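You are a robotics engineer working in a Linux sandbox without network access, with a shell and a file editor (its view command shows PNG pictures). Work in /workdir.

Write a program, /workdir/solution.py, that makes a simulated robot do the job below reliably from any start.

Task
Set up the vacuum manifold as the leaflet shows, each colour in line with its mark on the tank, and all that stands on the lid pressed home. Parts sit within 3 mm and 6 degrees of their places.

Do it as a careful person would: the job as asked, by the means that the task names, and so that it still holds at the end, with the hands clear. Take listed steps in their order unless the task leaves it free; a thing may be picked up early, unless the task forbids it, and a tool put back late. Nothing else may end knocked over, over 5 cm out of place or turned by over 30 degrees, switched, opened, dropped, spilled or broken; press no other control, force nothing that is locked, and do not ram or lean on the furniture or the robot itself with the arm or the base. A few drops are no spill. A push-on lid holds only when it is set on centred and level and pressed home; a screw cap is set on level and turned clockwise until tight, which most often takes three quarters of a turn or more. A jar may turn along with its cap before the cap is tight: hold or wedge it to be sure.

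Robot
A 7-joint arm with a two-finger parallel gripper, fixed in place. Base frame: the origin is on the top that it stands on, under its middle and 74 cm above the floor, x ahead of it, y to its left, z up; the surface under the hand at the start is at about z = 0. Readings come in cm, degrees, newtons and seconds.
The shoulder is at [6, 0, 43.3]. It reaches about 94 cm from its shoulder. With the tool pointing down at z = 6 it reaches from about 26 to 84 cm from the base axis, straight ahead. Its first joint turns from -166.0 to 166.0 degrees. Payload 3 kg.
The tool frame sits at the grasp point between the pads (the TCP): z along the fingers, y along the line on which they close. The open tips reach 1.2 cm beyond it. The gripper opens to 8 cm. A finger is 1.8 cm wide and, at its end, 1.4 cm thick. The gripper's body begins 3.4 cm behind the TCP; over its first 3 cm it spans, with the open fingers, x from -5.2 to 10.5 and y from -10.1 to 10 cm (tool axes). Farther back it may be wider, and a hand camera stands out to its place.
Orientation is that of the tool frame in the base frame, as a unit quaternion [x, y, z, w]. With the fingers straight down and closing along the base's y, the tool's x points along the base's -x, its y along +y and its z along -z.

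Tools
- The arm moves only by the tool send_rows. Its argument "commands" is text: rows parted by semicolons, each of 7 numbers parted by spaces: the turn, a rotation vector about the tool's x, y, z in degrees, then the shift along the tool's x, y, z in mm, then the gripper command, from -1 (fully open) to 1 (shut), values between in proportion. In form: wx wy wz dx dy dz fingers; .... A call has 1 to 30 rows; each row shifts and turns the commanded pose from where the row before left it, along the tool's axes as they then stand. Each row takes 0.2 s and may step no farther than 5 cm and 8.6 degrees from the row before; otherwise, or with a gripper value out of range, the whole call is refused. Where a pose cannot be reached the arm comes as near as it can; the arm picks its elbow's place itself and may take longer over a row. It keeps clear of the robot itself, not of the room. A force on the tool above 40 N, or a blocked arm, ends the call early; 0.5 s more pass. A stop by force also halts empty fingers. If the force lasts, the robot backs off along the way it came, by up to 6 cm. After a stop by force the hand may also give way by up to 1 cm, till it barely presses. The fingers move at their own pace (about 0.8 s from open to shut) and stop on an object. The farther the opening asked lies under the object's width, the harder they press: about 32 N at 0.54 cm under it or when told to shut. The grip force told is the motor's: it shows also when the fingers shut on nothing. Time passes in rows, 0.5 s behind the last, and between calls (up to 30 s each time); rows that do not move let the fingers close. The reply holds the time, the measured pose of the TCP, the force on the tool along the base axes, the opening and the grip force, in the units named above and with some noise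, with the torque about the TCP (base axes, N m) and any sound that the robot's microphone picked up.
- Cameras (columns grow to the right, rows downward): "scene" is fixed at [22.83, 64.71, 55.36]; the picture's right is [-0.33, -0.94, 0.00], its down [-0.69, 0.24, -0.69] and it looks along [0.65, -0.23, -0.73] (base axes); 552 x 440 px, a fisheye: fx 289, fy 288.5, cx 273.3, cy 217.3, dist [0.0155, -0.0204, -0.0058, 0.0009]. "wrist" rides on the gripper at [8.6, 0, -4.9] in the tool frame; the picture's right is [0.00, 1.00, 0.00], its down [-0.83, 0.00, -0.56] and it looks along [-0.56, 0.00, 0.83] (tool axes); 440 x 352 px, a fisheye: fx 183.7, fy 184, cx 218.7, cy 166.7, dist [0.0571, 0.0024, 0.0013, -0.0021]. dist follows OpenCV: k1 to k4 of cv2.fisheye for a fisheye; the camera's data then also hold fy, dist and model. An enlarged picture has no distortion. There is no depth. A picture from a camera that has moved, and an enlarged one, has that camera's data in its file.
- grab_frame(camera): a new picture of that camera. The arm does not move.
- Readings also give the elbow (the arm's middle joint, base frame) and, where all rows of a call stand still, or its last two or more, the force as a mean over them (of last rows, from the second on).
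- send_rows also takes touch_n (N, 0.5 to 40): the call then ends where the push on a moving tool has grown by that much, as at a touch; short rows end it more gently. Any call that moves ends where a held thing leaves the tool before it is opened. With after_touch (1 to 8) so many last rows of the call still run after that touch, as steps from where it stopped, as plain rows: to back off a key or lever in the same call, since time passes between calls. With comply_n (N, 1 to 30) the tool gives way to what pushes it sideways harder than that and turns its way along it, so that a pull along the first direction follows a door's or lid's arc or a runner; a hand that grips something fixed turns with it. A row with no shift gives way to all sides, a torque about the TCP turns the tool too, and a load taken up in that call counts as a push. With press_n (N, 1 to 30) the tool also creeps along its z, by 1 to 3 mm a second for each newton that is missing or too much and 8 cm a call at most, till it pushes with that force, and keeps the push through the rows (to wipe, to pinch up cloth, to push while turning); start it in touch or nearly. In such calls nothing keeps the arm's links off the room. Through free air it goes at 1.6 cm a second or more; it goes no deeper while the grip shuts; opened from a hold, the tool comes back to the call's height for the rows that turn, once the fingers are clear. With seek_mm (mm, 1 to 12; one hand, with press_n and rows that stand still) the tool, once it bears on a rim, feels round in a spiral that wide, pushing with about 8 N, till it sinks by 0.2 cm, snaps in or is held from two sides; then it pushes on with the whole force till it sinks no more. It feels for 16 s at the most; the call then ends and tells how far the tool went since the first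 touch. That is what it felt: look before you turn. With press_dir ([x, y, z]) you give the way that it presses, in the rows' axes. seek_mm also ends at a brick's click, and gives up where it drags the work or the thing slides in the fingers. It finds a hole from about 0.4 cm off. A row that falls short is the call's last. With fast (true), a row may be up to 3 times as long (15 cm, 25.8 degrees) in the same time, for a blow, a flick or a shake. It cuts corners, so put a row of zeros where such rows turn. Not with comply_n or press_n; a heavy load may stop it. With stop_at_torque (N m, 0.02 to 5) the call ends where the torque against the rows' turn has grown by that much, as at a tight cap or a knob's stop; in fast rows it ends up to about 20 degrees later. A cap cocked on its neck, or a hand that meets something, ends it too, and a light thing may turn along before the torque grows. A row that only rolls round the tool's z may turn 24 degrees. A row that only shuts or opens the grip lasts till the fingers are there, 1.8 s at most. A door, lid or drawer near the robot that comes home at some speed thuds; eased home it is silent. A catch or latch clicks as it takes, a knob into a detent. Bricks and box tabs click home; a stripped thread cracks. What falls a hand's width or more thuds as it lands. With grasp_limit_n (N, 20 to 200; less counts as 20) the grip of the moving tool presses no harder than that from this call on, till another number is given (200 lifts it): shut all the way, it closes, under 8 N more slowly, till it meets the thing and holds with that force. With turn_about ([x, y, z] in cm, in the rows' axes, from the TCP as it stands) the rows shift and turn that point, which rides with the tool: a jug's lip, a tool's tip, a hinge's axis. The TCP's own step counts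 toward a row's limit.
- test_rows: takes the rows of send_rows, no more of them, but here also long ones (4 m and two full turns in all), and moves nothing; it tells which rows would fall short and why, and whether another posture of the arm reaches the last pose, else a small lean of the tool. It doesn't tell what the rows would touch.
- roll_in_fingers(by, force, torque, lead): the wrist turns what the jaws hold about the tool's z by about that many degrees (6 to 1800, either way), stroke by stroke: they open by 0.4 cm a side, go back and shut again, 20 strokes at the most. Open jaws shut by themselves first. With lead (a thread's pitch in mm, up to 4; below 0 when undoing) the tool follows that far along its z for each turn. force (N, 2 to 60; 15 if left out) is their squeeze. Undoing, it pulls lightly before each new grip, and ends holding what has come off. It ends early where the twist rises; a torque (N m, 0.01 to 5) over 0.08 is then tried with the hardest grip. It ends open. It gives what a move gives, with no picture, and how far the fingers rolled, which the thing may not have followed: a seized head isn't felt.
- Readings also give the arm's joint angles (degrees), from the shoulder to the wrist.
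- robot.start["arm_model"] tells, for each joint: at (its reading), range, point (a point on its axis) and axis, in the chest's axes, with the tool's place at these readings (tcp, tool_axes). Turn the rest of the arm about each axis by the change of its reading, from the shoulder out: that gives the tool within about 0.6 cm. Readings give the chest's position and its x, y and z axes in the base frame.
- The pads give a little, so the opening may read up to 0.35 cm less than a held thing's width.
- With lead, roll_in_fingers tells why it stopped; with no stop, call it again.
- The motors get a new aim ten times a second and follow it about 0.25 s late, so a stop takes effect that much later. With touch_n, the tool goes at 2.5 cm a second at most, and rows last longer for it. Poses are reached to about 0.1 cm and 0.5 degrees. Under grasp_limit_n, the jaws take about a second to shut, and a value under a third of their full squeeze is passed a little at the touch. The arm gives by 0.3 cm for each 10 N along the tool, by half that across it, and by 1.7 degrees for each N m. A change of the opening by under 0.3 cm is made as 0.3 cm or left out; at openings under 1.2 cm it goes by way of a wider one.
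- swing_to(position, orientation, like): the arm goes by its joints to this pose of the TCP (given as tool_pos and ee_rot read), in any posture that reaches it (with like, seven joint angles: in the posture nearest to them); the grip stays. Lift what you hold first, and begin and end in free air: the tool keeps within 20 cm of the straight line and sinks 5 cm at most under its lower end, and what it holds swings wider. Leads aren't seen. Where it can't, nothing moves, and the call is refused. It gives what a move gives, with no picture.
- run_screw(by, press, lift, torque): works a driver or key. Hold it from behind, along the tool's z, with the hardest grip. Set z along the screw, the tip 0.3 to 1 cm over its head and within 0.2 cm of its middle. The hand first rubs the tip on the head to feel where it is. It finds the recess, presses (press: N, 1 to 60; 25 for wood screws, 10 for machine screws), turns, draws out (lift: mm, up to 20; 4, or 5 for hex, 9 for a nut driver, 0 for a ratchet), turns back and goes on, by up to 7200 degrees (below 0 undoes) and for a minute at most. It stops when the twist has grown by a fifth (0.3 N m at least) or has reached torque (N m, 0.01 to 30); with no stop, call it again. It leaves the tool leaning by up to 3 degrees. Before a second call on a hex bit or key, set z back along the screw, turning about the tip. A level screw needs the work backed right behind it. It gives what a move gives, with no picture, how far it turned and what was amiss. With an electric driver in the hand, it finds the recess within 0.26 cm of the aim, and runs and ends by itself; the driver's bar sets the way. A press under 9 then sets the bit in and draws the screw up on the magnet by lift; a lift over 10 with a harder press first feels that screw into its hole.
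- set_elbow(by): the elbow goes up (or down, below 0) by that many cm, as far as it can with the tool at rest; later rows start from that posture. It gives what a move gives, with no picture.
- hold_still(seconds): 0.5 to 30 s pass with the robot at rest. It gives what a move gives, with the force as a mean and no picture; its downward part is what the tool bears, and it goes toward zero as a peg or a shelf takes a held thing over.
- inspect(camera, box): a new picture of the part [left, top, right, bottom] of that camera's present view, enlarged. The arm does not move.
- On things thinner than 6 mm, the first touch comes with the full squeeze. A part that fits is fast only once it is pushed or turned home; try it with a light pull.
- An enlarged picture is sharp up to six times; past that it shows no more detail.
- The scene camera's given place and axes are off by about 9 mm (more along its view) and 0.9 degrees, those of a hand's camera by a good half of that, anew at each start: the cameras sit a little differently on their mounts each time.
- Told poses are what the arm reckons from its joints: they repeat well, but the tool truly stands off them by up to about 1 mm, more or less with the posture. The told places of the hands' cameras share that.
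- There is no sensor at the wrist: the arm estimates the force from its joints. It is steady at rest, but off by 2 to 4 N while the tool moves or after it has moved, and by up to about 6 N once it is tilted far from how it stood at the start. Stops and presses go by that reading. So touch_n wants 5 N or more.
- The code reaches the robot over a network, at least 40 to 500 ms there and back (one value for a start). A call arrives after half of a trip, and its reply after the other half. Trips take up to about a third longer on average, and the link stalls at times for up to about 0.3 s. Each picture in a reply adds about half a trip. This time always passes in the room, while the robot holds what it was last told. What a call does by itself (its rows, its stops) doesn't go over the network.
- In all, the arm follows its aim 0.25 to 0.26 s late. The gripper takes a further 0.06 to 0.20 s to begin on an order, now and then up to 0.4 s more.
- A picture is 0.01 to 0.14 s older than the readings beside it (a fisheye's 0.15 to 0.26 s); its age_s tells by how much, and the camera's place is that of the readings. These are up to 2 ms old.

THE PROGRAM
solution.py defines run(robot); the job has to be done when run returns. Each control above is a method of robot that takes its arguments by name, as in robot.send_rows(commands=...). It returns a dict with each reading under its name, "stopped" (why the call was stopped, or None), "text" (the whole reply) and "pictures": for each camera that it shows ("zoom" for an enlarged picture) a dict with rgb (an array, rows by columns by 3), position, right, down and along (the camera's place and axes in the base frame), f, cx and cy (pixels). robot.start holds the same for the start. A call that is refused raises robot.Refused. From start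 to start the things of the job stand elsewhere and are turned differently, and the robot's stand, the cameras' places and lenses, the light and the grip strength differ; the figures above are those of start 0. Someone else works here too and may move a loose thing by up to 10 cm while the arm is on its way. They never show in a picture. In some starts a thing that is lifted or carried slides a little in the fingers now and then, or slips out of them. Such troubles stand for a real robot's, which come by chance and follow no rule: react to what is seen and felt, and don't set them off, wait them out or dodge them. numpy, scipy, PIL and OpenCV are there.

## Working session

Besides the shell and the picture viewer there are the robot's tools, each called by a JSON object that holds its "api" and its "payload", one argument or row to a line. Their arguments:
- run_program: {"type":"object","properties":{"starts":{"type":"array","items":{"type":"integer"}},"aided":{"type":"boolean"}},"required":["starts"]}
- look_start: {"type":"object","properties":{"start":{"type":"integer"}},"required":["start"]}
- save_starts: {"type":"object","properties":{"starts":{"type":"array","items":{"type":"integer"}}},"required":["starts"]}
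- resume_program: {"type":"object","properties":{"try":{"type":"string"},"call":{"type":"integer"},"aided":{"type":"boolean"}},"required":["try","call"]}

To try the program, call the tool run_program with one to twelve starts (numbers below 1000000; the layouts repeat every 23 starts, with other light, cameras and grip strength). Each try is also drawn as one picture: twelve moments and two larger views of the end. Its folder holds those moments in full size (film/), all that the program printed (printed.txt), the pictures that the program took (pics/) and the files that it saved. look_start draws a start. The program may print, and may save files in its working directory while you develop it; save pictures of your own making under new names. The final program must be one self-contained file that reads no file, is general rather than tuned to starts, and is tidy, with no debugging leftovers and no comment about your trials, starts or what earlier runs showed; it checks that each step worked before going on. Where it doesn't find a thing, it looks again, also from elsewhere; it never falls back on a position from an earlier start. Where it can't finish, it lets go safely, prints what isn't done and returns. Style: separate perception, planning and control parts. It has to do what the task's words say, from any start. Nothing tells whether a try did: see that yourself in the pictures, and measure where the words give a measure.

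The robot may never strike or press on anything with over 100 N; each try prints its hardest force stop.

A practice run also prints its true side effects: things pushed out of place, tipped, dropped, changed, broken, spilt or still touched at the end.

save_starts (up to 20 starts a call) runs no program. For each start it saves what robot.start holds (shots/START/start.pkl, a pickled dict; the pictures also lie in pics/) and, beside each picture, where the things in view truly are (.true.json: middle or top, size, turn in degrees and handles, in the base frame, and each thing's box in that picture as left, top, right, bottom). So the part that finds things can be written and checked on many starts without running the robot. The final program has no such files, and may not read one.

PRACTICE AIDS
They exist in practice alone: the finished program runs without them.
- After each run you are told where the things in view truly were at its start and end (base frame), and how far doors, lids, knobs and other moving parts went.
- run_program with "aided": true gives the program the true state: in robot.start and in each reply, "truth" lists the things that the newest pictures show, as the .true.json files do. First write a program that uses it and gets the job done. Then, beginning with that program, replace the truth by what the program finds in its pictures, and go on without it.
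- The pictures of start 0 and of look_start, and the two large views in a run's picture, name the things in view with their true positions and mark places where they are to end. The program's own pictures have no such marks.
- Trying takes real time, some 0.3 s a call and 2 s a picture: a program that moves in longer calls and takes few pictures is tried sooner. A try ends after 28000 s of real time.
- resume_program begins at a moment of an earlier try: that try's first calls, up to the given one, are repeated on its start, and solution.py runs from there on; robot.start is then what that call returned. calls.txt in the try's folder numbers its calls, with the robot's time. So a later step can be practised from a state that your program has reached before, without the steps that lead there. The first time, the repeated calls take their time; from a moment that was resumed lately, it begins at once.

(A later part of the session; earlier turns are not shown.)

View /workdir/v/a.png

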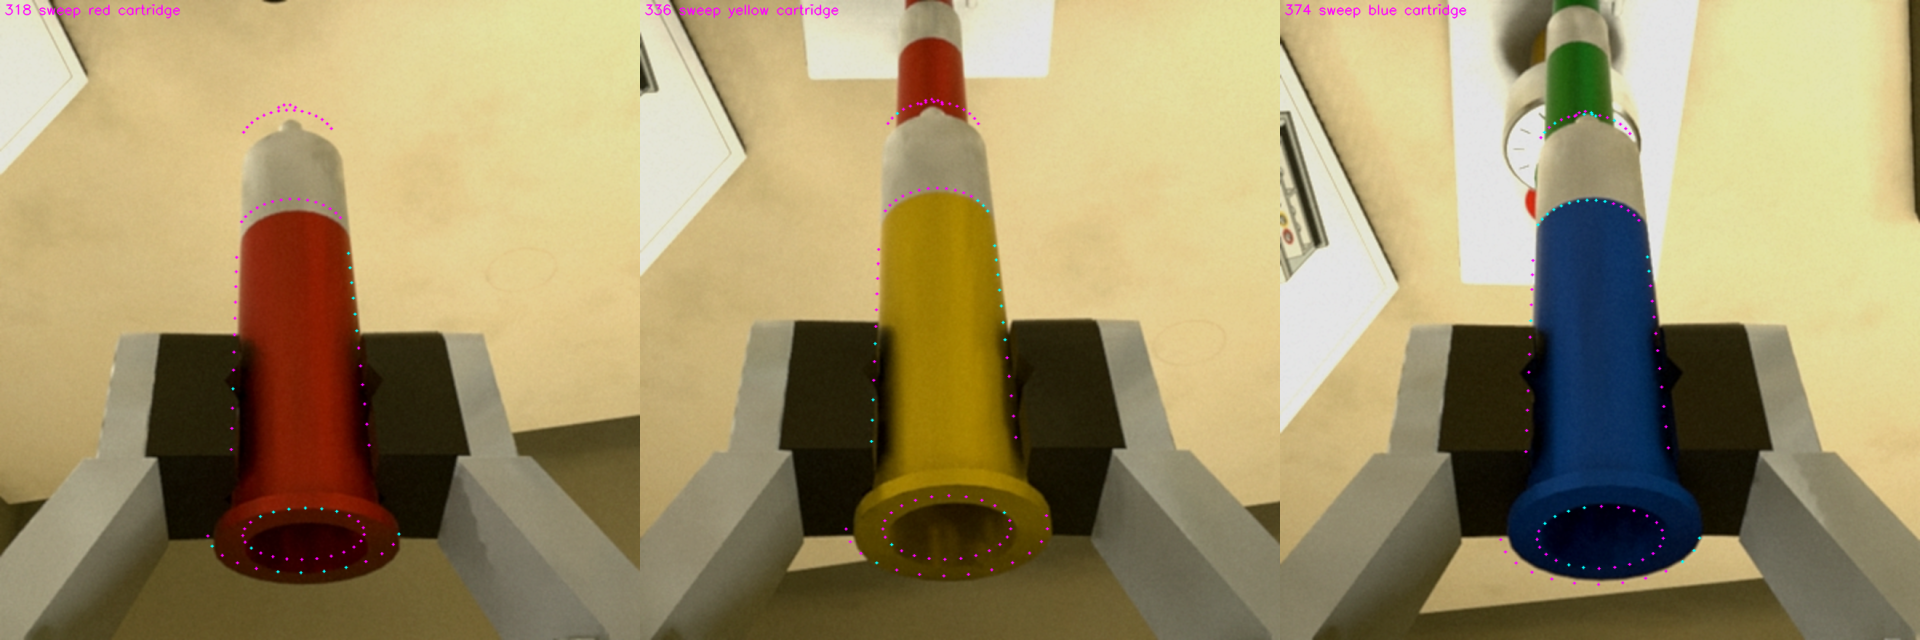

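```bash
cd /workdir; wc -l src/*.py; cat src/a_base.py src/b_models.py
```

```text
  169 src/a_base.py
  346 src/b_models.py
  296 src/c_percept.py
  285 src/d_plan.py
  149 src/e_control.py
  527 src/f_job.py
 1772 total
"""Sets up the vacuum manifold as its leaflet shows.

The carrier goes into the tank, the vials into the carrier and the lid onto the tank; then
the gauge, the stoppers, the taps and the cartridges are pressed home on the lid.

Lengths are in cm. A pose is a 4 x 4 matrix. The frame of the tank, the carrier and the lid
has x towards the blue end and y away from the side that bears the tank's colour marks.
"""
import heapq
import itertools
from collections import namedtuple

import cv2
import numpy as np
from scipy.spatial.transform import Rotation


class Trouble(Exception):
    """A step did not work; it may be tried again."""


class Dropped(Trouble):
    """The fingers no longer hold what they held."""


class Lost(Trouble):
    """A thing is not where it was last seen."""

    def __init__(self, thing):
        super().__init__(f"the {thing.name} is not where it was")
        self.thing = thing


class Stuck(Exception):
    """The job cannot be carried on."""


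# ======================================================================================
# Geometry
# ======================================================================================

SHOULDER = np.array([6.0, 0.0])


def shift(x=0.0, y=0.0, z=0.0, yaw=0.0):
    """An upright pose; yaw is in degrees."""
    c, s = np.cos(np.radians(yaw)), np.sin(np.radians(yaw))
    return np.array([[c, -s, 0, x], [s, c, 0, y], [0, 0, 1, z], [0, 0, 0, 1.0]])


def nudge(step):
    """The pose made of a shift and a rotation vector in degrees."""
    pose = shift(*step[:3])
    pose[:3, :3] = cv2.Rodrigues(np.radians(np.asarray(step[3:6], float)))[0]
    return pose


def step_between(start, end):
    """The shift and the rotation vector that lead from one pose to another, in its axes."""
    between = invert(start) @ end
    turn = Rotation.from_matrix(between[:3, :3]).as_rotvec(degrees=True)
    return np.r_[between[:3, 3], turn]


def invert(pose):
    return np.linalg.inv(pose)


def apply(pose, points):
    return np.asarray(points, float) @ pose[:3, :3].T + pose[:3, 3]


def raised(pose, by):
    return shift(z=by) @ pose


def at_height(pose, z):
    return raised(pose, z - pose[2, 3])


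def wrapped(angle, middle=0.0):
    return (angle - middle + 180) % 360 - 180 + middle


def yaw_of(pose):
    return np.degrees(np.arctan2(pose[1, 0], pose[0, 0]))


def tilt_of(pose):
    return np.degrees(np.arccos(np.clip(pose[2, 2], -1, 1)))


def hand_pose(point, heading, lean=0.0):
    """The tool at a point, its camera facing the heading, its fingers leaning that way."""
    return shift(*point, heading) @ nudge([0, 0, 0, 0, 180 - lean, 0])


def heading_of(hand):
    return np.degrees(np.arctan2(-hand[0, 1], hand[1, 1]))


def to_polar(hand):
    """Radius and azimuth about the shoulder, height, the wrist's twist and the lean."""
    x, y = hand[:2, 3] - SHOULDER
    azimuth, heading = np.degrees(np.arctan2(y, x)), heading_of(hand)
    fingers = (shift(yaw=-heading) @ hand)[:3, 2]
    return np.array([np.hypot(x, y), azimuth, hand[2, 3], wrapped(azimuth - heading, -45),
                     np.degrees(np.arctan2(fingers[0], -fingers[2]))])


def from_polar(radius, azimuth, z, twist=0.0, lean=0.0):
    x, y = SHOULDER + radius * shift(yaw=azimuth)[:2, 0]
    return hand_pose([x, y, z], azimuth - twist, lean)


class Block:
    """A box or a post that the hand must keep off. Unless it is clear it blocks the view."""

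    def __init__(self, pose, half, rounding=0.0, clear=False):
        self.pose, self.half = pose, np.asarray(half, float)
        self.rounding, self.clear = rounding, clear

    @classmethod
    def box(cls, x, y, half_x, half_y, bottom, top, rounding=0.0):
        return cls(shift(x, y, (bottom + top) / 2), [half_x, half_y, (top - bottom) / 2], rounding)

    @classmethod
    def post(cls, x, y, radius, bottom, top):
        return cls.box(x, y, radius, radius, bottom, top, radius)

    def placed(self, pose):
        return Block(pose @ self.pose, self.half, self.rounding, self.clear)

    def corners(self):
        return apply(self.pose, np.array(list(itertools.product((-1, 1), repeat=3))) * self.half)

    def skin(self, spacing):
        """Points on the block's faces."""
        lines = [np.linspace(-h, h, int(np.ceil(2 * h / spacing)) + 1) for h in self.half]
        grid = np.stack(np.meshgrid(*lines), -1).reshape(-1, 3)
        grid = grid[np.isclose(np.abs(grid), self.half).any(1)]
        if self.rounding:
            reach = np.linalg.norm(grid[:, :2], axis=1, keepdims=True)
            grid[:, :2] *= self.rounding / np.maximum(reach, self.rounding)
        return apply(self.pose, grid)

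    def distance(self, points):
        """How far each point lies outside the block."""
        local = self.pose[:3, :3].T @ (points - self.pose[:3, 3]).T
        x, y, z = np.maximum(np.abs(local) - self.half[:, None]
                             + [[self.rounding], [self.rounding], [0]], 0)
        return np.sqrt(np.maximum(np.sqrt(x * x + y * y) - self.rounding, 0) ** 2 + z * z)

    def hides(self, points, eye):
        """Which points the block hides from an eye; those on its own faces stay visible."""
        local, half = invert(self.pose), self.half - 0.1
        points = apply(local, points)
        ray = apply(local, eye) - points + 1e-9
        first, second = (-half - points) / ray, (half - points) / ray
        enter, leave = np.minimum(first, second).max(1), np.maximum(first, second).min(1)
        if self.rounding:
            square = (ray[:, :2] ** 2).sum(1)
            middle = -(points[:, :2] * ray[:, :2]).sum(1) / square
            chord = middle ** 2 + (half[0] ** 2 - (points[:, :2] ** 2).sum(1)) / square
            chord = np.sqrt(np.maximum(chord, 0))
            enter, leave = np.maximum(enter, middle - chord), np.minimum(leave, middle + chord)
        return np.maximum(enter, 0) < np.minimum(leave, 1)


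# ======================================================================================
# Models: the measures of the kit and of the robot, and the edges that a camera sees
# ======================================================================================

TONES = {name: np.array(weights, float) for name, weights in dict(
    red=(1, -1, 0), yellow=(.5, .5, -1), green=(-1, 1, 0), blue=(-1, 0, 1),
    white=(0, 0, 1), light=(.4, .4, .2), dark=(-.4, -.4, -.2), any=(0, 0, 0)).items()}
HUES = dict(red=2, yellow=48, green=130, blue=215)
STATIONS = dict(red=-6.8, yellow=-3.6, green=3.6, blue=6.8)
END_PORTS = (-10.0, 10.0)
TRAY_COLUMNS, TRAY_ROW, TRAY_TOP = (-7.5, -2.5, 2.5, 7.5), 2.75, 1.8
TANK_FLOOR, TANK_RIM, MARK_HEIGHT = 1.2, 8.6, 1.65
CARRIER_FLOOR, CARRIER_TOP, CARRIER_WIDTH = 0.4, 3.2, 5.9
LID_SPIGOT, LID_TOP, PORT_TOP, SOCKET_TOP = 0.6, 1.8, 2.7, 3.8

# height: from foot to top; entry: how deep the foot goes into its seat; grip: the height
# of the TCP over the foot; lean_rise: what it grows by for each degree that the hand leans;
# width: between the pads; push: the force, in N, under which it slides in; slack: how far
# short of home it may then stand; snaps: it is a push fit; keyed: its turn matters.
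Kind = namedtuple("Kind", "name height entry grip lean_rise width push slack snaps keyed")
CARRIER = Kind("carrier", 6.4, TANK_RIM - TANK_FLOOR, 6.2, 0.005, 1.3, 7, 0.45, False, True)
VIAL = Kind("vial", 5.8, CARRIER_TOP - CARRIER_FLOOR, 5.8, 0.02, 1.6, 7, 0.45, False, False)
LID = Kind("lid", SOCKET_TOP, LID_SPIGOT, 3.3, 0.01, 2.44, 7, 0.18, False, True)
GAUGE = Kind("gauge", 3.7, 1.1, 3.2, 0.0, 3.95, 7, 0.4, True, True)
STOPPER = Kind("stopper", 2.5, 0.8, 2.3, 0.01, 1.26, 7, 0.3, True, False)
TAP = Kind("tap", 3.8, 0.8, 3.65, 0.01, 1.26, 7, 0.3, True, True)
CARTRIDGE = Kind("cartridge", 6.6, 0.8, 5.5, 0.0, 1.56, 14, 0.35, True, False)
COLOURED_BANDS = {VIAL: (4.0, 5.4), TAP: (2.4, 3.7), CARTRIDGE: (3.2, 6.2)}
# The sections of a part from its foot up: top, radius and tone (None: the part's colour).
PROFILES = {VIAL: [(3.6, 0.8, "any"), (5.62, 0.81, None)],
            STOPPER: [(0.8, 0.2, "white"), (2.5, 0.63, "dark")],
            TAP: [(0.8, 0.2, "white"), (3.8, 0.63, None)],
            CARTRIDGE: [(0.8, 0.2, "white"), (2.62, 0.78, "white"), (6.65, 0.78, None)]}

SHOULDER_HEIGHT, ARM_LENGTHS, ELBOW_OFFSET = 43.3, (31.6, 38.4), 8.25
WRIST_OFFSET, HAND_LENGTH, FINGER_TIP, CAMERA_OFFSET = 8.8, 20.7, 1.2, 8.6
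JOINT_RANGES = np.array([[-160, 160], [-96, 96], [-160, 160], [36, 172.5], [-120, 120],
                         [-30, 175], [-204, 114]])
STAND_PLATE = Block.box(-2.6, 4.3, 17.4, 17.4, 6.7, 10.0)
STAND = [STAND_PLATE, Block.post(0, 0, 11.0, 0, 6.7), Block.post(*SHOULDER, 8.5, 10.0, 50.0)]
HAND_BODY = [Block.box(0, 0, 2.1, 10.3, -11.5, -3.4), Block.box(-4.2, 0, 1.1, 2.0, -8.8, -4.4),
             Block(nudge([9.45, 0, -6.6, 0, -34, 0]), [1.7, 2.0, 1.3])]
WRIST = Block.post(0, 0, 5.2, -26.0, -11.5)
BEHIND_TANK = Block.box(-3, 26, 21, 10, 0, 27)  # where the leaflet stands, in the tank's frame


def finger_blocks(opening):
    """The pads and the slanting shanks of the two fingers, in the tool frame."""
    blocks = []
    for side in (-1, 1):
        blocks.append(Block.box(0, side * (opening / 2 + 0.73), 0.9, 0.73, -0.7, 1.2))
        blocks.append(Block(nudge([0, side * (opening / 2 + 1.8), -1.7, side * 33, 0, 0]),
                            [1.05, 0.35, 1.25]))
    return blocks


Samples = namedtuple("Samples", "points tangents outward tones")


class Outline:
    """Points on a thing's edges. Each has a tone that is stronger inside than outside."""

    def __init__(self):
        self.rows = np.zeros((0, 5, 3))
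        self.tubes = []

    def _add(self, points, tangents, outward, tone, facing):
        columns = np.broadcast_arrays(points, tangents, outward, tone, facing)
        self.rows = np.concatenate([self.rows, np.stack(columns, 1)])
        return self

    @staticmethod
    def _circle(x, y, z, radius, count):
        angles = np.arange(count) * 2 * np.pi / count
        radial = np.c_[np.cos(angles), np.sin(angles), np.zeros(count)]
        return [x, y, z] + radius * radial, np.cross([0, 0, 1], radial), radial

    def disc(self, x, y, z, radius, tone, count=24, far_only=False):
        """The border of a level disc."""
        points, tangents, radial = self._circle(x, y, z, radius, count)
        return self._add(points, tangents, radial, tone, [0, 0, 0.2] - radial * far_only)

    def hem(self, z, radius, tone, way, count=40):
        """The lower (way -1) or upper (way 1) border of a band round the z axis."""
        points, tangents, radial = self._circle(0, 0, z, radius, count)
        return self._add(points, tangents, [0, 0, way], tone, radial)

    def line(self, start, end, outward, tone, count, facing=(0, 0, 0)):
        start, end = np.array(start, float), np.array(end, float)
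        points = np.linspace(start, end, count + 2)[1:-1]
        return self._add(points, (end - start) / np.linalg.norm(end - start), outward, tone, facing)

    def rectangle(self, half_x, half_y, z, tone, facing=0, counts=(22, 12)):
        """The border of a level plate; facing 1 keeps its near sides, -1 its far sides."""
        for side in (-1, 1):
            across, along = np.array([0, side, 0]), np.array([side, 0, 0])
            self.line([-half_x, side * half_y, z], [half_x, side * half_y, z], across, tone,
                      counts[0], facing * across)
            self.line([side * half_x, -half_y, z], [side * half_x, half_y, z], along, tone,
                      counts[1], facing * along)
        return self

    def tube(self, bottom, top, radius, tone, count=8):
        """The two flanks of a cylinder round the z axis."""
        self.tubes.append((np.eye(4), np.linspace(bottom, top, count + 2)[1:-1], radius, tone))
        return self

    def join(self, other, pose):
        rows = other.rows.copy()
        rows[:, 0] = apply(pose, rows[:, 0])
        rows[:, [1, 2, 4]] = rows[:, [1, 2, 4]] @ pose[:3, :3].T
        self.rows = np.concatenate([self.rows, rows])
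        self.tubes += [(pose @ tube[0],) + tube[1:] for tube in other.tubes]
        return self

    def rims(self):
        """The outline without the flanks of its cylinders."""
        outline = Outline()
        outline.rows = self.rows
        return outline

    def seen_from(self, eye):
        """The samples that face an eye, given in the thing's frame."""
        sight = eye - self.rows[:, 0]
        sight /= np.linalg.norm(sight, axis=1, keepdims=True)
        grazing = np.where(np.abs(self.rows[:, 2, 2]) > 0.5, 0.2, 0.0)
        rows = [self.rows[(self.rows[:, 4] * sight).sum(1) >= grazing, :4]]
        for pose, heights, radius, tone in self.tubes:
            x, y, _ = apply(invert(pose), eye)
            if np.hypot(x, y) < 3 * radius:
                continue
            for side in (-1, 1):
                angle = np.arctan2(y, x) + side * np.arccos(radius / np.hypot(x, y))
                outward = pose[:3, :3] @ [np.cos(angle), np.sin(angle), 0]
                points = pose[:3, 3] + radius * outward + np.outer(heights, pose[:3, 2])
                rows.append(np.stack(np.broadcast_arrays(points, pose[:3, 2], outward, tone), 1))
        return Samples(*np.concatenate(rows).transpose(1, 0, 2))


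class Thing:
    """Something on the bench. It stands by itself, or at a seat on its holder."""

    def __init__(self, name, outline, blocks, level, kind=None, colour=None):
        self.name, self.outline, self.own_blocks, self.level = name, outline, blocks, level
        self.kind, self.colour = kind, colour
        self.holder, self.seat, self.toppled = None, None, False
        self.small = kind not in (None, CARRIER, LID)

    @property
    def pose(self):
        if self.holder is None or self.seat is None:
            return self.seat
        return self.holder.pose @ self.seat

    def put(self, pose, holder=None):
        self.holder = holder
        self.seat = pose if holder is None or pose is None else invert(holder.pose) @ pose

    def seen_at(self, pose):
        """Notes a new place; whatever bears the thing has moved along with it."""
        if self.holder is None:
            self.seat = pose
        else:
            self.holder.seen_at(pose @ invert(self.seat))

    def root(self):
        """What stands on the bench and bears the thing."""
        return self if self.holder is None else self.holder.root()

    def landmark(self):
        """The large thing that shows best where this one stands: itself or what bears it."""
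        return self.holder and self.holder.landmark() if self.small else self

    def depth(self):
        """How far the thing has to rise to come free of what holds it."""
        return 0.0 if self.holder is None else self.holder.level - self.seat[2, 3]

    def blocks(self, pose=None):
        pose = self.pose if pose is None else pose
        return [] if pose is None else [block.placed(pose) for block in self.own_blocks]

    def corners(self, pose=None):
        return np.concatenate([block.corners() for block in self.blocks(pose)])


def make_tank():
    outline = Outline().rectangle(11.7, 4.0, TANK_RIM, TONES["dark"])
    outline.rectangle(11.0, 3.3, TANK_RIM, TONES["light"])
    blocks = [Block.box(0, 0, 12.5, 5.0, 0, 0.8), Block.box(13.1, 0, 1.5, 0.8, 5.0, 7.0)]
    for side in (-1, 1):
        blocks.append(Block.box(0, side * 3.65, 11.7, 0.35, TANK_RIM - 0.6, TANK_RIM))
        blocks.append(Block.box(side * 11.35, 0, 0.35, 4.0, TANK_RIM - 0.6, TANK_RIM))
        for wall in (Block.box(0, side * 3.65, 11.7, 0.35, 0.8, TANK_RIM - 0.6),
                     Block.box(side * 11.35, 0, 0.35, 4.0, 0.8, TANK_RIM - 0.6)):
            blocks.append(Block(wall.pose, wall.half, clear=True))
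    return Thing("tank", outline, blocks, TANK_RIM)


def colour_rings(z, outer, inner):
    outline = Outline()
    for colour, x in STATIONS.items():
        outline.disc(x, 0, z, outer, TONES[colour]).disc(x, 0, z, inner, -TONES[colour], 18)
    return outline


def make_carrier():
    outline = colour_rings(CARRIER_TOP, 1.5, 0.95)
    outline.rectangle(10.8, 2.9, CARRIER_TOP, TONES["white"], -1, (14, 6))
    blocks = [Block.box(0, 0, 10.8, 3.1, 0, CARRIER_TOP),
              Block.box(0, 0, 1.1, 0.65, CARRIER_TOP, CARRIER.height)]
    return Thing("carrier", outline, blocks, CARRIER_TOP, CARRIER)


def make_lid():
    outline = colour_rings(LID_TOP, 1.42, 0.87)
    outline.rectangle(11.7, 3.98, LID_TOP, TONES["white"], -1, (14, 6))
    blocks = [Block.box(0, 0, 11.7, 4.0, 0, LID_TOP), Block.post(0, 0, 1.22, LID_TOP, SOCKET_TOP)]
    for x in (*STATIONS.values(), *END_PORTS):
        outline.disc(x, 0, PORT_TOP - 0.08, 0.21, TONES["dark"], 8)
        blocks.append(Block.post(x, 0, 0.55, LID_TOP, PORT_TOP - 0.03))
    return Thing("lid", outline, blocks, LID_TOP, LID)


def make_part(kind, colour=None):
    """A small part, in a frame at its foot."""
    outline, tone = Outline(), TONES.get(colour)
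    if kind is VIAL:
        outline.tube(3.6, 5.6, 0.81, tone).hem(3.6, 0.81, tone, -1).hem(5.62, 0.81, tone, 1)
        outline.disc(0, 0, 5.8, 0.8, TONES["any"], 24, True)
        blocks = [Block.post(0, 0, 0.8, 0, 5.8)]
    elif kind is TAP:
        outline.tube(0.8, 1.5, 0.63, tone, 4).tube(2.4, 3.8, 0.63, tone, 6)
        outline.hem(0.8, 0.63, tone, -1).disc(0, 0, 3.8, 0.63, tone, 24, True)
        outline.disc(0, 0, 3.72, 0.21, -tone, 10)
        blocks = [Block.post(0, 0, 0.63, 0.8, 3.8), Block.box(0, -0.35, 0.35, 1.2, 1.5, 2.2),
                  Block.box(0, -1.35, 0.8, 0.15, 1.55, 2.15)]
    elif kind is CARTRIDGE:
        outline.tube(2.8, 6.0, 0.78, tone, 12).hem(2.65, 0.78, tone, -1)
        outline.disc(0, 0, 6.65, 0.635, -tone).disc(0, 0, 6.65, 1.0, tone, 24, True)
        blocks = [Block.post(0, 0, 0.78, 0.8, 6.4), Block.post(0, 0, 1.0, 6.4, 6.65)]
    elif kind is STOPPER:
        outline.tube(1.0, 2.4, 0.63, TONES["dark"]).hem(0.95, 0.63, TONES["dark"], -1)
        outline.disc(0, 0, 2.55, 0.63, TONES["dark"], 24, True)
        blocks = [Block.post(0, 0, 0.63, 0.8, 2.5)]
    else:
        outline.disc(0, 0, 3.8, 1.84, TONES["white"], 32).hem(2.05, 1.97, TONES["any"], -1)
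        outline.disc(0, 0, 3.8, 1.9, TONES["any"], 32, True)
        blocks = [Block.post(0, 0, 2.0, 2.0, 3.75), Block.post(0, 0, 0.6, 1.1, 2.0)]
    name = kind.name if colour is None else f"{colour} {kind.name}"
    return Thing(name, outline, blocks, kind.height, kind, colour)


# A way in which a part may come to rest on a level top. Its outline and the part's pose are
# given in an upright frame on that top; level is the height at which most edges lie.
Posture = namedtuple("Posture", "outline level part_pose")


def postures(part):
    """How a part may be found after a fall: on its foot, or lying along x."""
    kind, side, bottom = part.kind, Outline(), 0.0
    standing = Posture(part.outline, part.outline.rows[:, 0, 2].mean(), np.eye(4))
    for top, radius, tone in PROFILES.get(kind, []):
        tone, count = TONES[tone or part.colour], int(30 * radius)
        side.tube(bottom, top, radius, tone, int(4 * (top - bottom)))
        side.hem(bottom, radius, tone, -1, count).hem(top, radius, tone, 1, count)
        bottom = top
    on_side = nudge([-kind.height / 2, 0, kind.width / 2, 0, 90, 0])
    lying = Posture(Outline().join(side, on_side), kind.width / 2, on_side)
    return [standing] * (kind in (VIAL, GAUGE)) + [lying] * (kind in PROFILES)


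def lever_outline():
    """A tap's lever from above: the handle and the barrel that bears it."""
    tone, z = TONES["any"], 1.95
    outline = Outline().line([-0.8, -1.37, z], [0.8, -1.37, z], [0, -1, 0], tone, 12)
    for side in (-1, 1):
        outline.line([side * 0.4, -1.1, z], [side * 0.8, -1.1, z], [0, 1, 0], tone, 4)
        outline.line([side * 0.8, -1.37, z], [side * 0.8, -1.1, z], [side, 0, 0], tone, 2)
        outline.line([side * 0.36, -1.1, 1.85], [side * 0.36, -0.7, 1.85], [side, 0, 0], tone, 3)
    return outline


def needle_outline():
    """The red needle on the gauge's dial."""
    needle = Outline()
    for side in (-1, 1):
        y = side * 0.05
        needle.line([0.1, y, 3.8], [1.3, y, 3.8], [0, side, 0], TONES["red"], 12)
    return Outline().join(needle, shift(yaw=-45))


POINTERS = {TAP: lever_outline(), GAUGE: needle_outline()}


def make_tray():
    outline = Outline().rectangle(10.0, 5.0, TRAY_TOP, TONES["dark"], -1, (26, 16))
    return Thing("tray", outline, [Block.box(0, 0, 10.0, 5.0, 0, TRAY_TOP)], TRAY_TOP)


def tray_row(side, depth, columns=TRAY_COLUMNS):
    return [shift(x, side * TRAY_ROW, TRAY_TOP - depth) for x in columns]


TRAY_PLANS = {
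    "vial tray": {VIAL: tray_row(1, 1.4), TAP: tray_row(-1, TAP.entry)},
    "cartridge tray": {CARTRIDGE: tray_row(1, CARTRIDGE.entry),
                       STOPPER: tray_row(-1, STOPPER.entry, TRAY_COLUMNS[:2]),
                       GAUGE: tray_row(-1, GAUGE.entry, [6.0])},
}


class Bench:
    """All that is known of the things and of their places."""

    def __init__(self):
        self.tank, self.carrier, self.lid = make_tank(), make_carrier(), make_lid()
        self.trays = []
        self.things = [self.tank, self.carrier, self.lid]

    def parts(self, kind, colour=None):
        return [thing for thing in self.things if thing.kind is kind and thing.colour == colour]

    def family(self, thing):
        """The thing and all that it bears."""
        borne = [self.family(other) for other in self.things if other.holder is thing]
        return sum(borne, [thing])

    def held(self):
        return [thing for thing in self.things
                if thing.holder is not None and not isinstance(thing.holder, Thing)]

    def blocks(self, without=()):
        """The blocks of all that stands, the robot's own stand among it."""
        without = [*without, *self.held()]
        return STAND + [block for thing in self.things if thing not in without
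                        for block in thing.blocks()]

    def outline(self, thing):
        """The edges of the thing and of all that sits on it without play, in its frame."""
        outline = Outline().join(thing.outline, np.eye(4))
        for other in self.things:
            if other.holder is thing and thing not in (self.tank, self.carrier):
                outline.join(self.outline(other), other.seat)
        return outline
```

```bash
cd /workdir; cat src/c_percept.py
```

```text
# ======================================================================================
# Perception
# ======================================================================================

class Picture:
    """One picture of the hand camera, with the camera's told pose and its lens.

    The riders are the blocks of the hand, and of what it held, when it was taken.
    """

    def __init__(self, data, riders=()):
        self.data, self.riders = data, list(riders)
        self.image = cv2.GaussianBlur(data["rgb"].astype(np.float32), (0, 0), 0.8)
        self.told = shift(*data["position"])
        axes = np.array([data["right"], data["down"], data["along"]]).T
        self.told[:3, :3] = Rotation.from_matrix(axes).as_matrix()

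    def project(self, points):
        """The pixels of points given in the camera's frame."""
        lens = self.data
        if "dist" in lens:
            radius = np.hypot(points[:, 0], points[:, 1]) + 1e-9
            angle = np.minimum(np.arctan2(radius, points[:, 2]), 1.5)
            scale = angle * np.polyval([*lens["dist"][::-1], 1], angle ** 2) / radius
        else:
            scale = 1 / np.maximum(points[:, 2], 1e-3)
        focal = [lens["f"], lens.get("fy", lens["f"])]
        return points[:, :2] * scale[:, None] * focal + [lens["cx"], lens["cy"]]

    def shows(self, pixels, border=4):
        rows, columns = self.image.shape[:2]
        inside = ((pixels > border) & (pixels < [columns - border - 1, rows - border - 1])).all(1)
        if "dist" in self.data:
            off_centre = np.linalg.norm(pixels - [self.data["cx"], self.data["cy"]], axis=1)
            inside &= off_centre < 1.15 * self.data["f"]
        return inside

    def sample(self, pixels):
        """The colours at an array of pixels that has two leading axes."""
        return cv2.remap(self.image, pixels.astype(np.float32), None, cv2.INTER_LINEAR,
                         borderMode=cv2.BORDER_REPLICATE)


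def unhidden(points, eye, blocks):
    free = np.ones(len(points), bool)
    for block in blocks:
        if not block.clear:
            free &= ~block.hides(points, eye)
    return free


# strength: the contrast of each edge, in units of the least that counts as an edge.
Edges = namedtuple("Edges", "points pixels normals strength")


def edge_directions(project, points, tangents, outward):
    """The directions along edges and out across them, as a projection shows them."""
    along, out = (project(points + 0.02 * way) - project(points) for way in (tangents, outward))
    along /= np.linalg.norm(along, axis=1, keepdims=True) + 1e-12
    normals = along[:, ::-1] * [1, -1]
    return along, normals * np.sign((normals * out).sum(1, keepdims=True))


def find_edges(picture, outline, blocks, in_camera, reach):
    """Looks for each visible sample's edge within so many pixels of where it should be."""
    eye = invert(in_camera)[:3, 3]
    samples = outline.seen_from(eye)
    pixels = picture.project(apply(in_camera, samples.points))
    visible = picture.shows(pixels) & unhidden(samples.points, eye, blocks)
    if not visible.any():
        return Edges(np.zeros((0, 3)), np.zeros((0, 2)), np.zeros((0, 2)), np.zeros(0))
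    points, tangents, outward, tones = (column[visible] for column in samples)
    pixels = pixels[visible]
    along, normals = edge_directions(lambda moved: picture.project(apply(in_camera, moved)),
                                     points, tangents, outward)
    offsets = np.arange(-reach - 1.5, reach + 1.6, 0.5)
    across = pixels[:, None] + offsets[:, None] * normals[:, None]
    colours = sum(picture.sample(across + k * along[:, None]) for k in (-1.5, 0, 1.5)) / 3
    change = colours[:, :-2] - colours[:, 2:]
    fall = np.where(tones.any(1, keepdims=True), (change * tones[:, None]).sum(2),
                    0.6 * np.linalg.norm(change, axis=2))
    before, middle, after = fall[:, :-2], fall[:, 1:-1], fall[:, 2:]
    peaks = np.where((middle >= before) & (middle > after), middle, 0)
    best = (peaks * np.exp(-0.5 * (offsets[2:-2] / reach) ** 2)).argmax(1)
    pick = np.arange(len(points)), best
    curve = np.minimum(before[pick] - 2 * middle[pick] + after[pick], -1e-6)
    offset = offsets[2:-2][best] + np.clip(0.25 * (before[pick] - after[pick]) / curve, -.25, .25)
    floor = 1.0 + 0.012 * colours.mean((1, 2))
    return Edges(points, pixels + offset[:, None] * normals, normals, peaks[pick] / floor)


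Sight = namedtuple("Sight", "picture outline blocks in_camera")
Fit = namedtuple("Fit", "values support count")


def fit_edges(sights, spread, reaches):
    """Finds the values for which the outlines lie on the pictures' edges.

    Each sight's in_camera(values) is its thing's pose in the camera's frame; spread says
    how far from zero each value may be. The support is the share of the visible edges that
    agree, counted apart for the thing's x and y, whichever is the less.
    """
    spread = np.r_[spread, 0.5]
    values = np.zeros(len(spread))

    def misses(values, edges):
        return np.concatenate([
            ((sight.picture.project(apply(sight.in_camera(values), seen.points)) - seen.pixels)
             * seen.normals).sum(1) for sight, seen in zip(sights, edges)]) + values[-1]

    for reach in reaches:
        edges = [find_edges(*sight[:3], sight.in_camera(values), reach) for sight in sights]
        found = np.concatenate([seen.strength > 1 for seen in edges])
        if found.sum() < 8:
            return Fit(values[:-1], 0.0, 0)
        miss = misses(values, edges)
        slopes = np.array([misses(values + 1e-3 * unit, edges) - miss
                           for unit in np.eye(len(values))]).T / 1e-3
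        step = np.zeros(len(values))
        for scale in np.geomspace(reach, max(0.5, reach / 6), 10):
            weights = found / (1 + ((miss + slopes @ step) / scale) ** 2) / (2 * scale) ** 2
            normal = slopes.T @ (weights[:, None] * slopes) + np.diag(spread ** -2.0)
            step = -np.linalg.solve(normal, slopes.T @ (weights * miss) + values / spread ** 2)
        values = values + step
    tolerance = np.concatenate([np.full(len(seen.points), 0.9 + sight.picture.data["f"] / 700)
                                for sight, seen in zip(sights, edges)])
    agree = found & (np.abs(miss + slopes @ step) < tolerance)
    pull = slopes[:, :2] ** 2 * np.concatenate([
        (apply(sight.in_camera(values), seen.points) ** 2).sum(1, keepdims=True)
        / sight.picture.data["f"] ** 2 for sight, seen in zip(sights, edges)])
    support = (pull[agree].sum(0) / (pull.sum(0) + 0.04 * pull.sum() + 1e-9)).min()
    return Fit(values[:-1], support, int(agree.sum()))


def edge_maps(picture, camera, grid, tones):
    """For each tone and each of 16 directions, how plainly it falls off on a level grid."""
    in_camera = apply(invert(camera), grid.reshape(-1, 3))
    pixels = picture.project(in_camera)
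    shown = (picture.shows(pixels) & (in_camera[:, 2] > 0)).reshape(grid.shape[:2])
    plane = picture.sample(pixels.reshape(*grid.shape[:2], 2))
    floor = 0.2 * cv2.blur(plane.mean(2), (3, 3)) + 6
    cross, maps = cv2.getStructuringElement(cv2.MORPH_CROSS, (3, 3)), {}
    for tone in tones:
        channel = plane @ np.float32(tone if any(tone) else TONES["light"])
        dx, dy = (cv2.Sobel(channel, -1, *order, scale=-0.25) for order in ((1, 0), (0, 1)))
        gain = shown / (np.hypot(dx, dy) + floor)
        falls = [(dx * np.cos(way) + dy * np.sin(way)) * gain for way in np.arange(16) * np.pi / 8]
        maps[tone] = [cv2.dilate(np.float32(fall if any(tone) else abs(fall)), cross)
                      for fall in falls]
    return maps


def search_plane(picture, camera, outline, centre, level, radius, count):
    """The likeliest upright poses of an outline round a centre, best first.

    The picture is laid flat at the level over the centre at which most of the edges lie.
    """
    def flat(points):
        rays = apply(shift(yaw=yaw), points) - eye
        return eye[:2] + rays[:, :2] * (level - eye[2]) / rays[:, 2:]

    eye, large = camera[:3, 3] - centre, np.abs(outline.rows[:, 0]).max() > 8
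    cell, margin, turn = (0.4, 33, 3) if large else (0.16, 40, 8)
    size = 2 * int(radius / cell) + 1
    line = (np.arange(size + 2 * margin) - size // 2 - margin) * cell
    grid = np.stack(np.meshgrid(line, line, [level]), -1)[:, :, 0] + centre
    maps = edge_maps(picture, camera, grid, set(map(tuple, outline.rows[:, 3])))
    best, best_yaw = np.full((size, size), -1, "f"), np.zeros((size, size))
    for yaw in range(0, 360, turn):
        samples = outline.seen_from(apply(shift(yaw=-yaw), eye))
        cells = np.rint(flat(samples.points) / cell).astype(int) + margin
        x, y = edge_directions(flat, *samples[:3])[1].T
        score = np.zeros((size, size), "f")
        for (x, y), way, tone in zip(cells, np.rint(np.arctan2(y, x) * 8 / np.pi), samples.tones):
            score += maps[tuple(tone)][int(way)][y:y + size, x:x + size]
        best_yaw[score > best] = yaw
        np.maximum(best, score, out=best)
    poses = []
    for _ in range(count):
        row, column = np.unravel_index(best.argmax(), best.shape)
        poses.append(shift(*grid[row + margin, column + margin, :2], centre[2],
                           best_yaw[row, column]))
        cv2.circle(best, (int(column), int(row)), 6, -1, -1)
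    return poses


def colour_shares(picture, camera, points):
    """For each of the kit's colours, the share of the points that show it."""
    pixels = picture.project(apply(invert(camera), points))
    hue, saturation, value = cv2.cvtColor(picture.sample(pixels[None]), cv2.COLOR_RGB2HSV)[0].T
    vivid = picture.shows(pixels) & (saturation > 0.5) & (value > 20)
    return {colour: np.mean(vivid & (np.abs(wrapped(hue - middle)) < width))
            for (colour, middle), width in zip(HUES.items(), (20, 16, 45, 35))}


class Eye:
    """The hand camera: takes pictures and fits the models to them."""

    def __init__(self, robot, arm, bench):
        self.robot, self.arm, self.bench = robot, arm, bench
        self.lens = Picture(robot.start["pictures"]["wrist"])
        self.in_hand = invert(arm.pose) @ self.lens.told
        self.mount = np.eye(4)

    def camera(self, picture):
        return picture.told @ self.mount

    def hand_blocks(self):
        return [block.placed(self.arm.pose)
                for block in HAND_BODY[:1] + finger_blocks(self.arm.opening)]

    def _picture(self, reply, name):
        self.arm.listen(reply)
        load = [block for thing in self.bench.held() for block in thing.blocks()]
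        return Picture(reply["pictures"][name], self.hand_blocks() + load)

    def _aim_at(self, hand, points):
        """The pixels of points with the hand at a pose, and the nearest that can be enlarged."""
        pixels = self.lens.project(apply(invert(hand @ self.in_hand @ self.mount), points))
        centre = np.array([self.lens.data["cx"], self.lens.data["cy"]])
        return pixels, np.clip(pixels, centre - [180, 152], centre + [180, 105])

    def would_show(self, hand, points):
        """The share of the points that a picture would show past the hand and its load."""
        pixels, inside = self._aim_at(hand, points)
        blocks = self.hand_blocks() + [block for held in self.bench.held() for block in held.blocks()]
        blocks = [block.placed(hand @ invert(self.arm.pose)) for block in blocks]
        return np.mean((pixels == inside).all(1)
                       & unhidden(points, (hand @ self.in_hand)[:3, 3], blocks))

    def wide(self):
        return self._picture(self.robot.grab_frame(camera="wrist"), "wrist")

    def zoom(self, points):
        """An enlarged picture that takes in the points, as far as the lens allows."""
        pixels = self._aim_at(self.arm.pose, points)[1]
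        box = [int(side) for side in (*(pixels.min(0) - 8), *(pixels.max(0) + 9))]
        return self._picture(self.robot.inspect(camera="wrist", box=box), "zoom")

    def zoom_at(self, point, radius):
        return self.zoom(Block(shift(*point), [radius, radius, 1.0]).corners())

    def fit(self, pictures, outline, pose, blocks, spread, reach, pivot=None):
        """The pose near the given one that suits the pictures, and how well it does.

        The spread is given along and about the axes of the pivot, the reach in cm.
        """
        def sight(picture):
            to_camera = invert(self.camera(picture)) @ pivot
            hiding = [block.placed(invert(pose)) for block in blocks + picture.riders]
            return Sight(picture, outline, hiding, lambda values: to_camera @ nudge(values) @ rest)

        pivot = pose if pivot is None else pivot
        rest = invert(pivot) @ pose
        distance = np.linalg.norm((self.camera(pictures[-1]) - pivot)[:3, 3])
        first = max(3.0, reach * pictures[-1].data["f"] / distance)
        reaches = [first, *np.geomspace(first, 2.5, 2 + int(np.log2(first / 2.5) * 1.5)), 2.5]
        fit = fit_edges([sight(picture) for picture in pictures], spread, reaches)
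        return pivot @ nudge(fit.values) @ rest, fit

    def sweep(self, picture, outline, poses, blocks, reach):
        """Of many poses, the one at which the most edges show within a reach, given in cm."""
        def score(pose):
            hiding = [block.placed(invert(pose)) for block in blocks]
            edges = find_edges(picture, outline, hiding, invert(camera) @ pose, pixels)
            return (edges.strength / (edges.strength + 10)).sum() / (len(edges.points) + 8)

        camera = self.camera(picture)
        distance = np.linalg.norm(camera[:3, 3] - apply(poses[0], outline.rows[:, 0].mean(0)))
        pixels = max(1.5, round(reach * picture.data["f"] / distance))
        return max(poses, key=score)

    def search(self, picture, outline, level, blocks, centre, radius, count):
        """Poses of a thing that stands anywhere round a centre, at its height, best first."""
        poses = search_plane(picture, self.camera(picture), outline, centre, level, radius, count)
        return sorted((self.fit([picture], outline, pose, blocks, [2, 2, 0.3, 0.02, 0.02, 5], 0.6)
                       for pose in poses), key=lambda result: -result[1].support)

    def calibrate(self, pictures, tank):
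        """Works out how the camera sits on its mount from pictures of the tank's rim."""
        def sight(picture):
            blocks = self.bench.blocks([tank]) + picture.riders
            return Sight(picture, tank.outline, [block.placed(invert(pose)) for block in blocks],
                         lambda values: invert(picture.told @ mount @ nudge(values[3:9]))
                         @ pose @ shift(values[0], values[1], 0, values[2]))

        pose, mount = at_height(tank.pose, 0), self.mount
        fit = fit_edges([sight(picture) for picture in pictures],
                        [1, 1, 2, .6, .6, .6, .8, .8, .8], [16, 16, 12, 8, 6, 4, 3, 2.5, 2.5])
        if fit.support < 0.7:
            return False
        self.mount = mount @ nudge(fit.values[3:9])
        tank.put(pose @ shift(fit.values[0], fit.values[1], 0, fit.values[2]))
        return True
```

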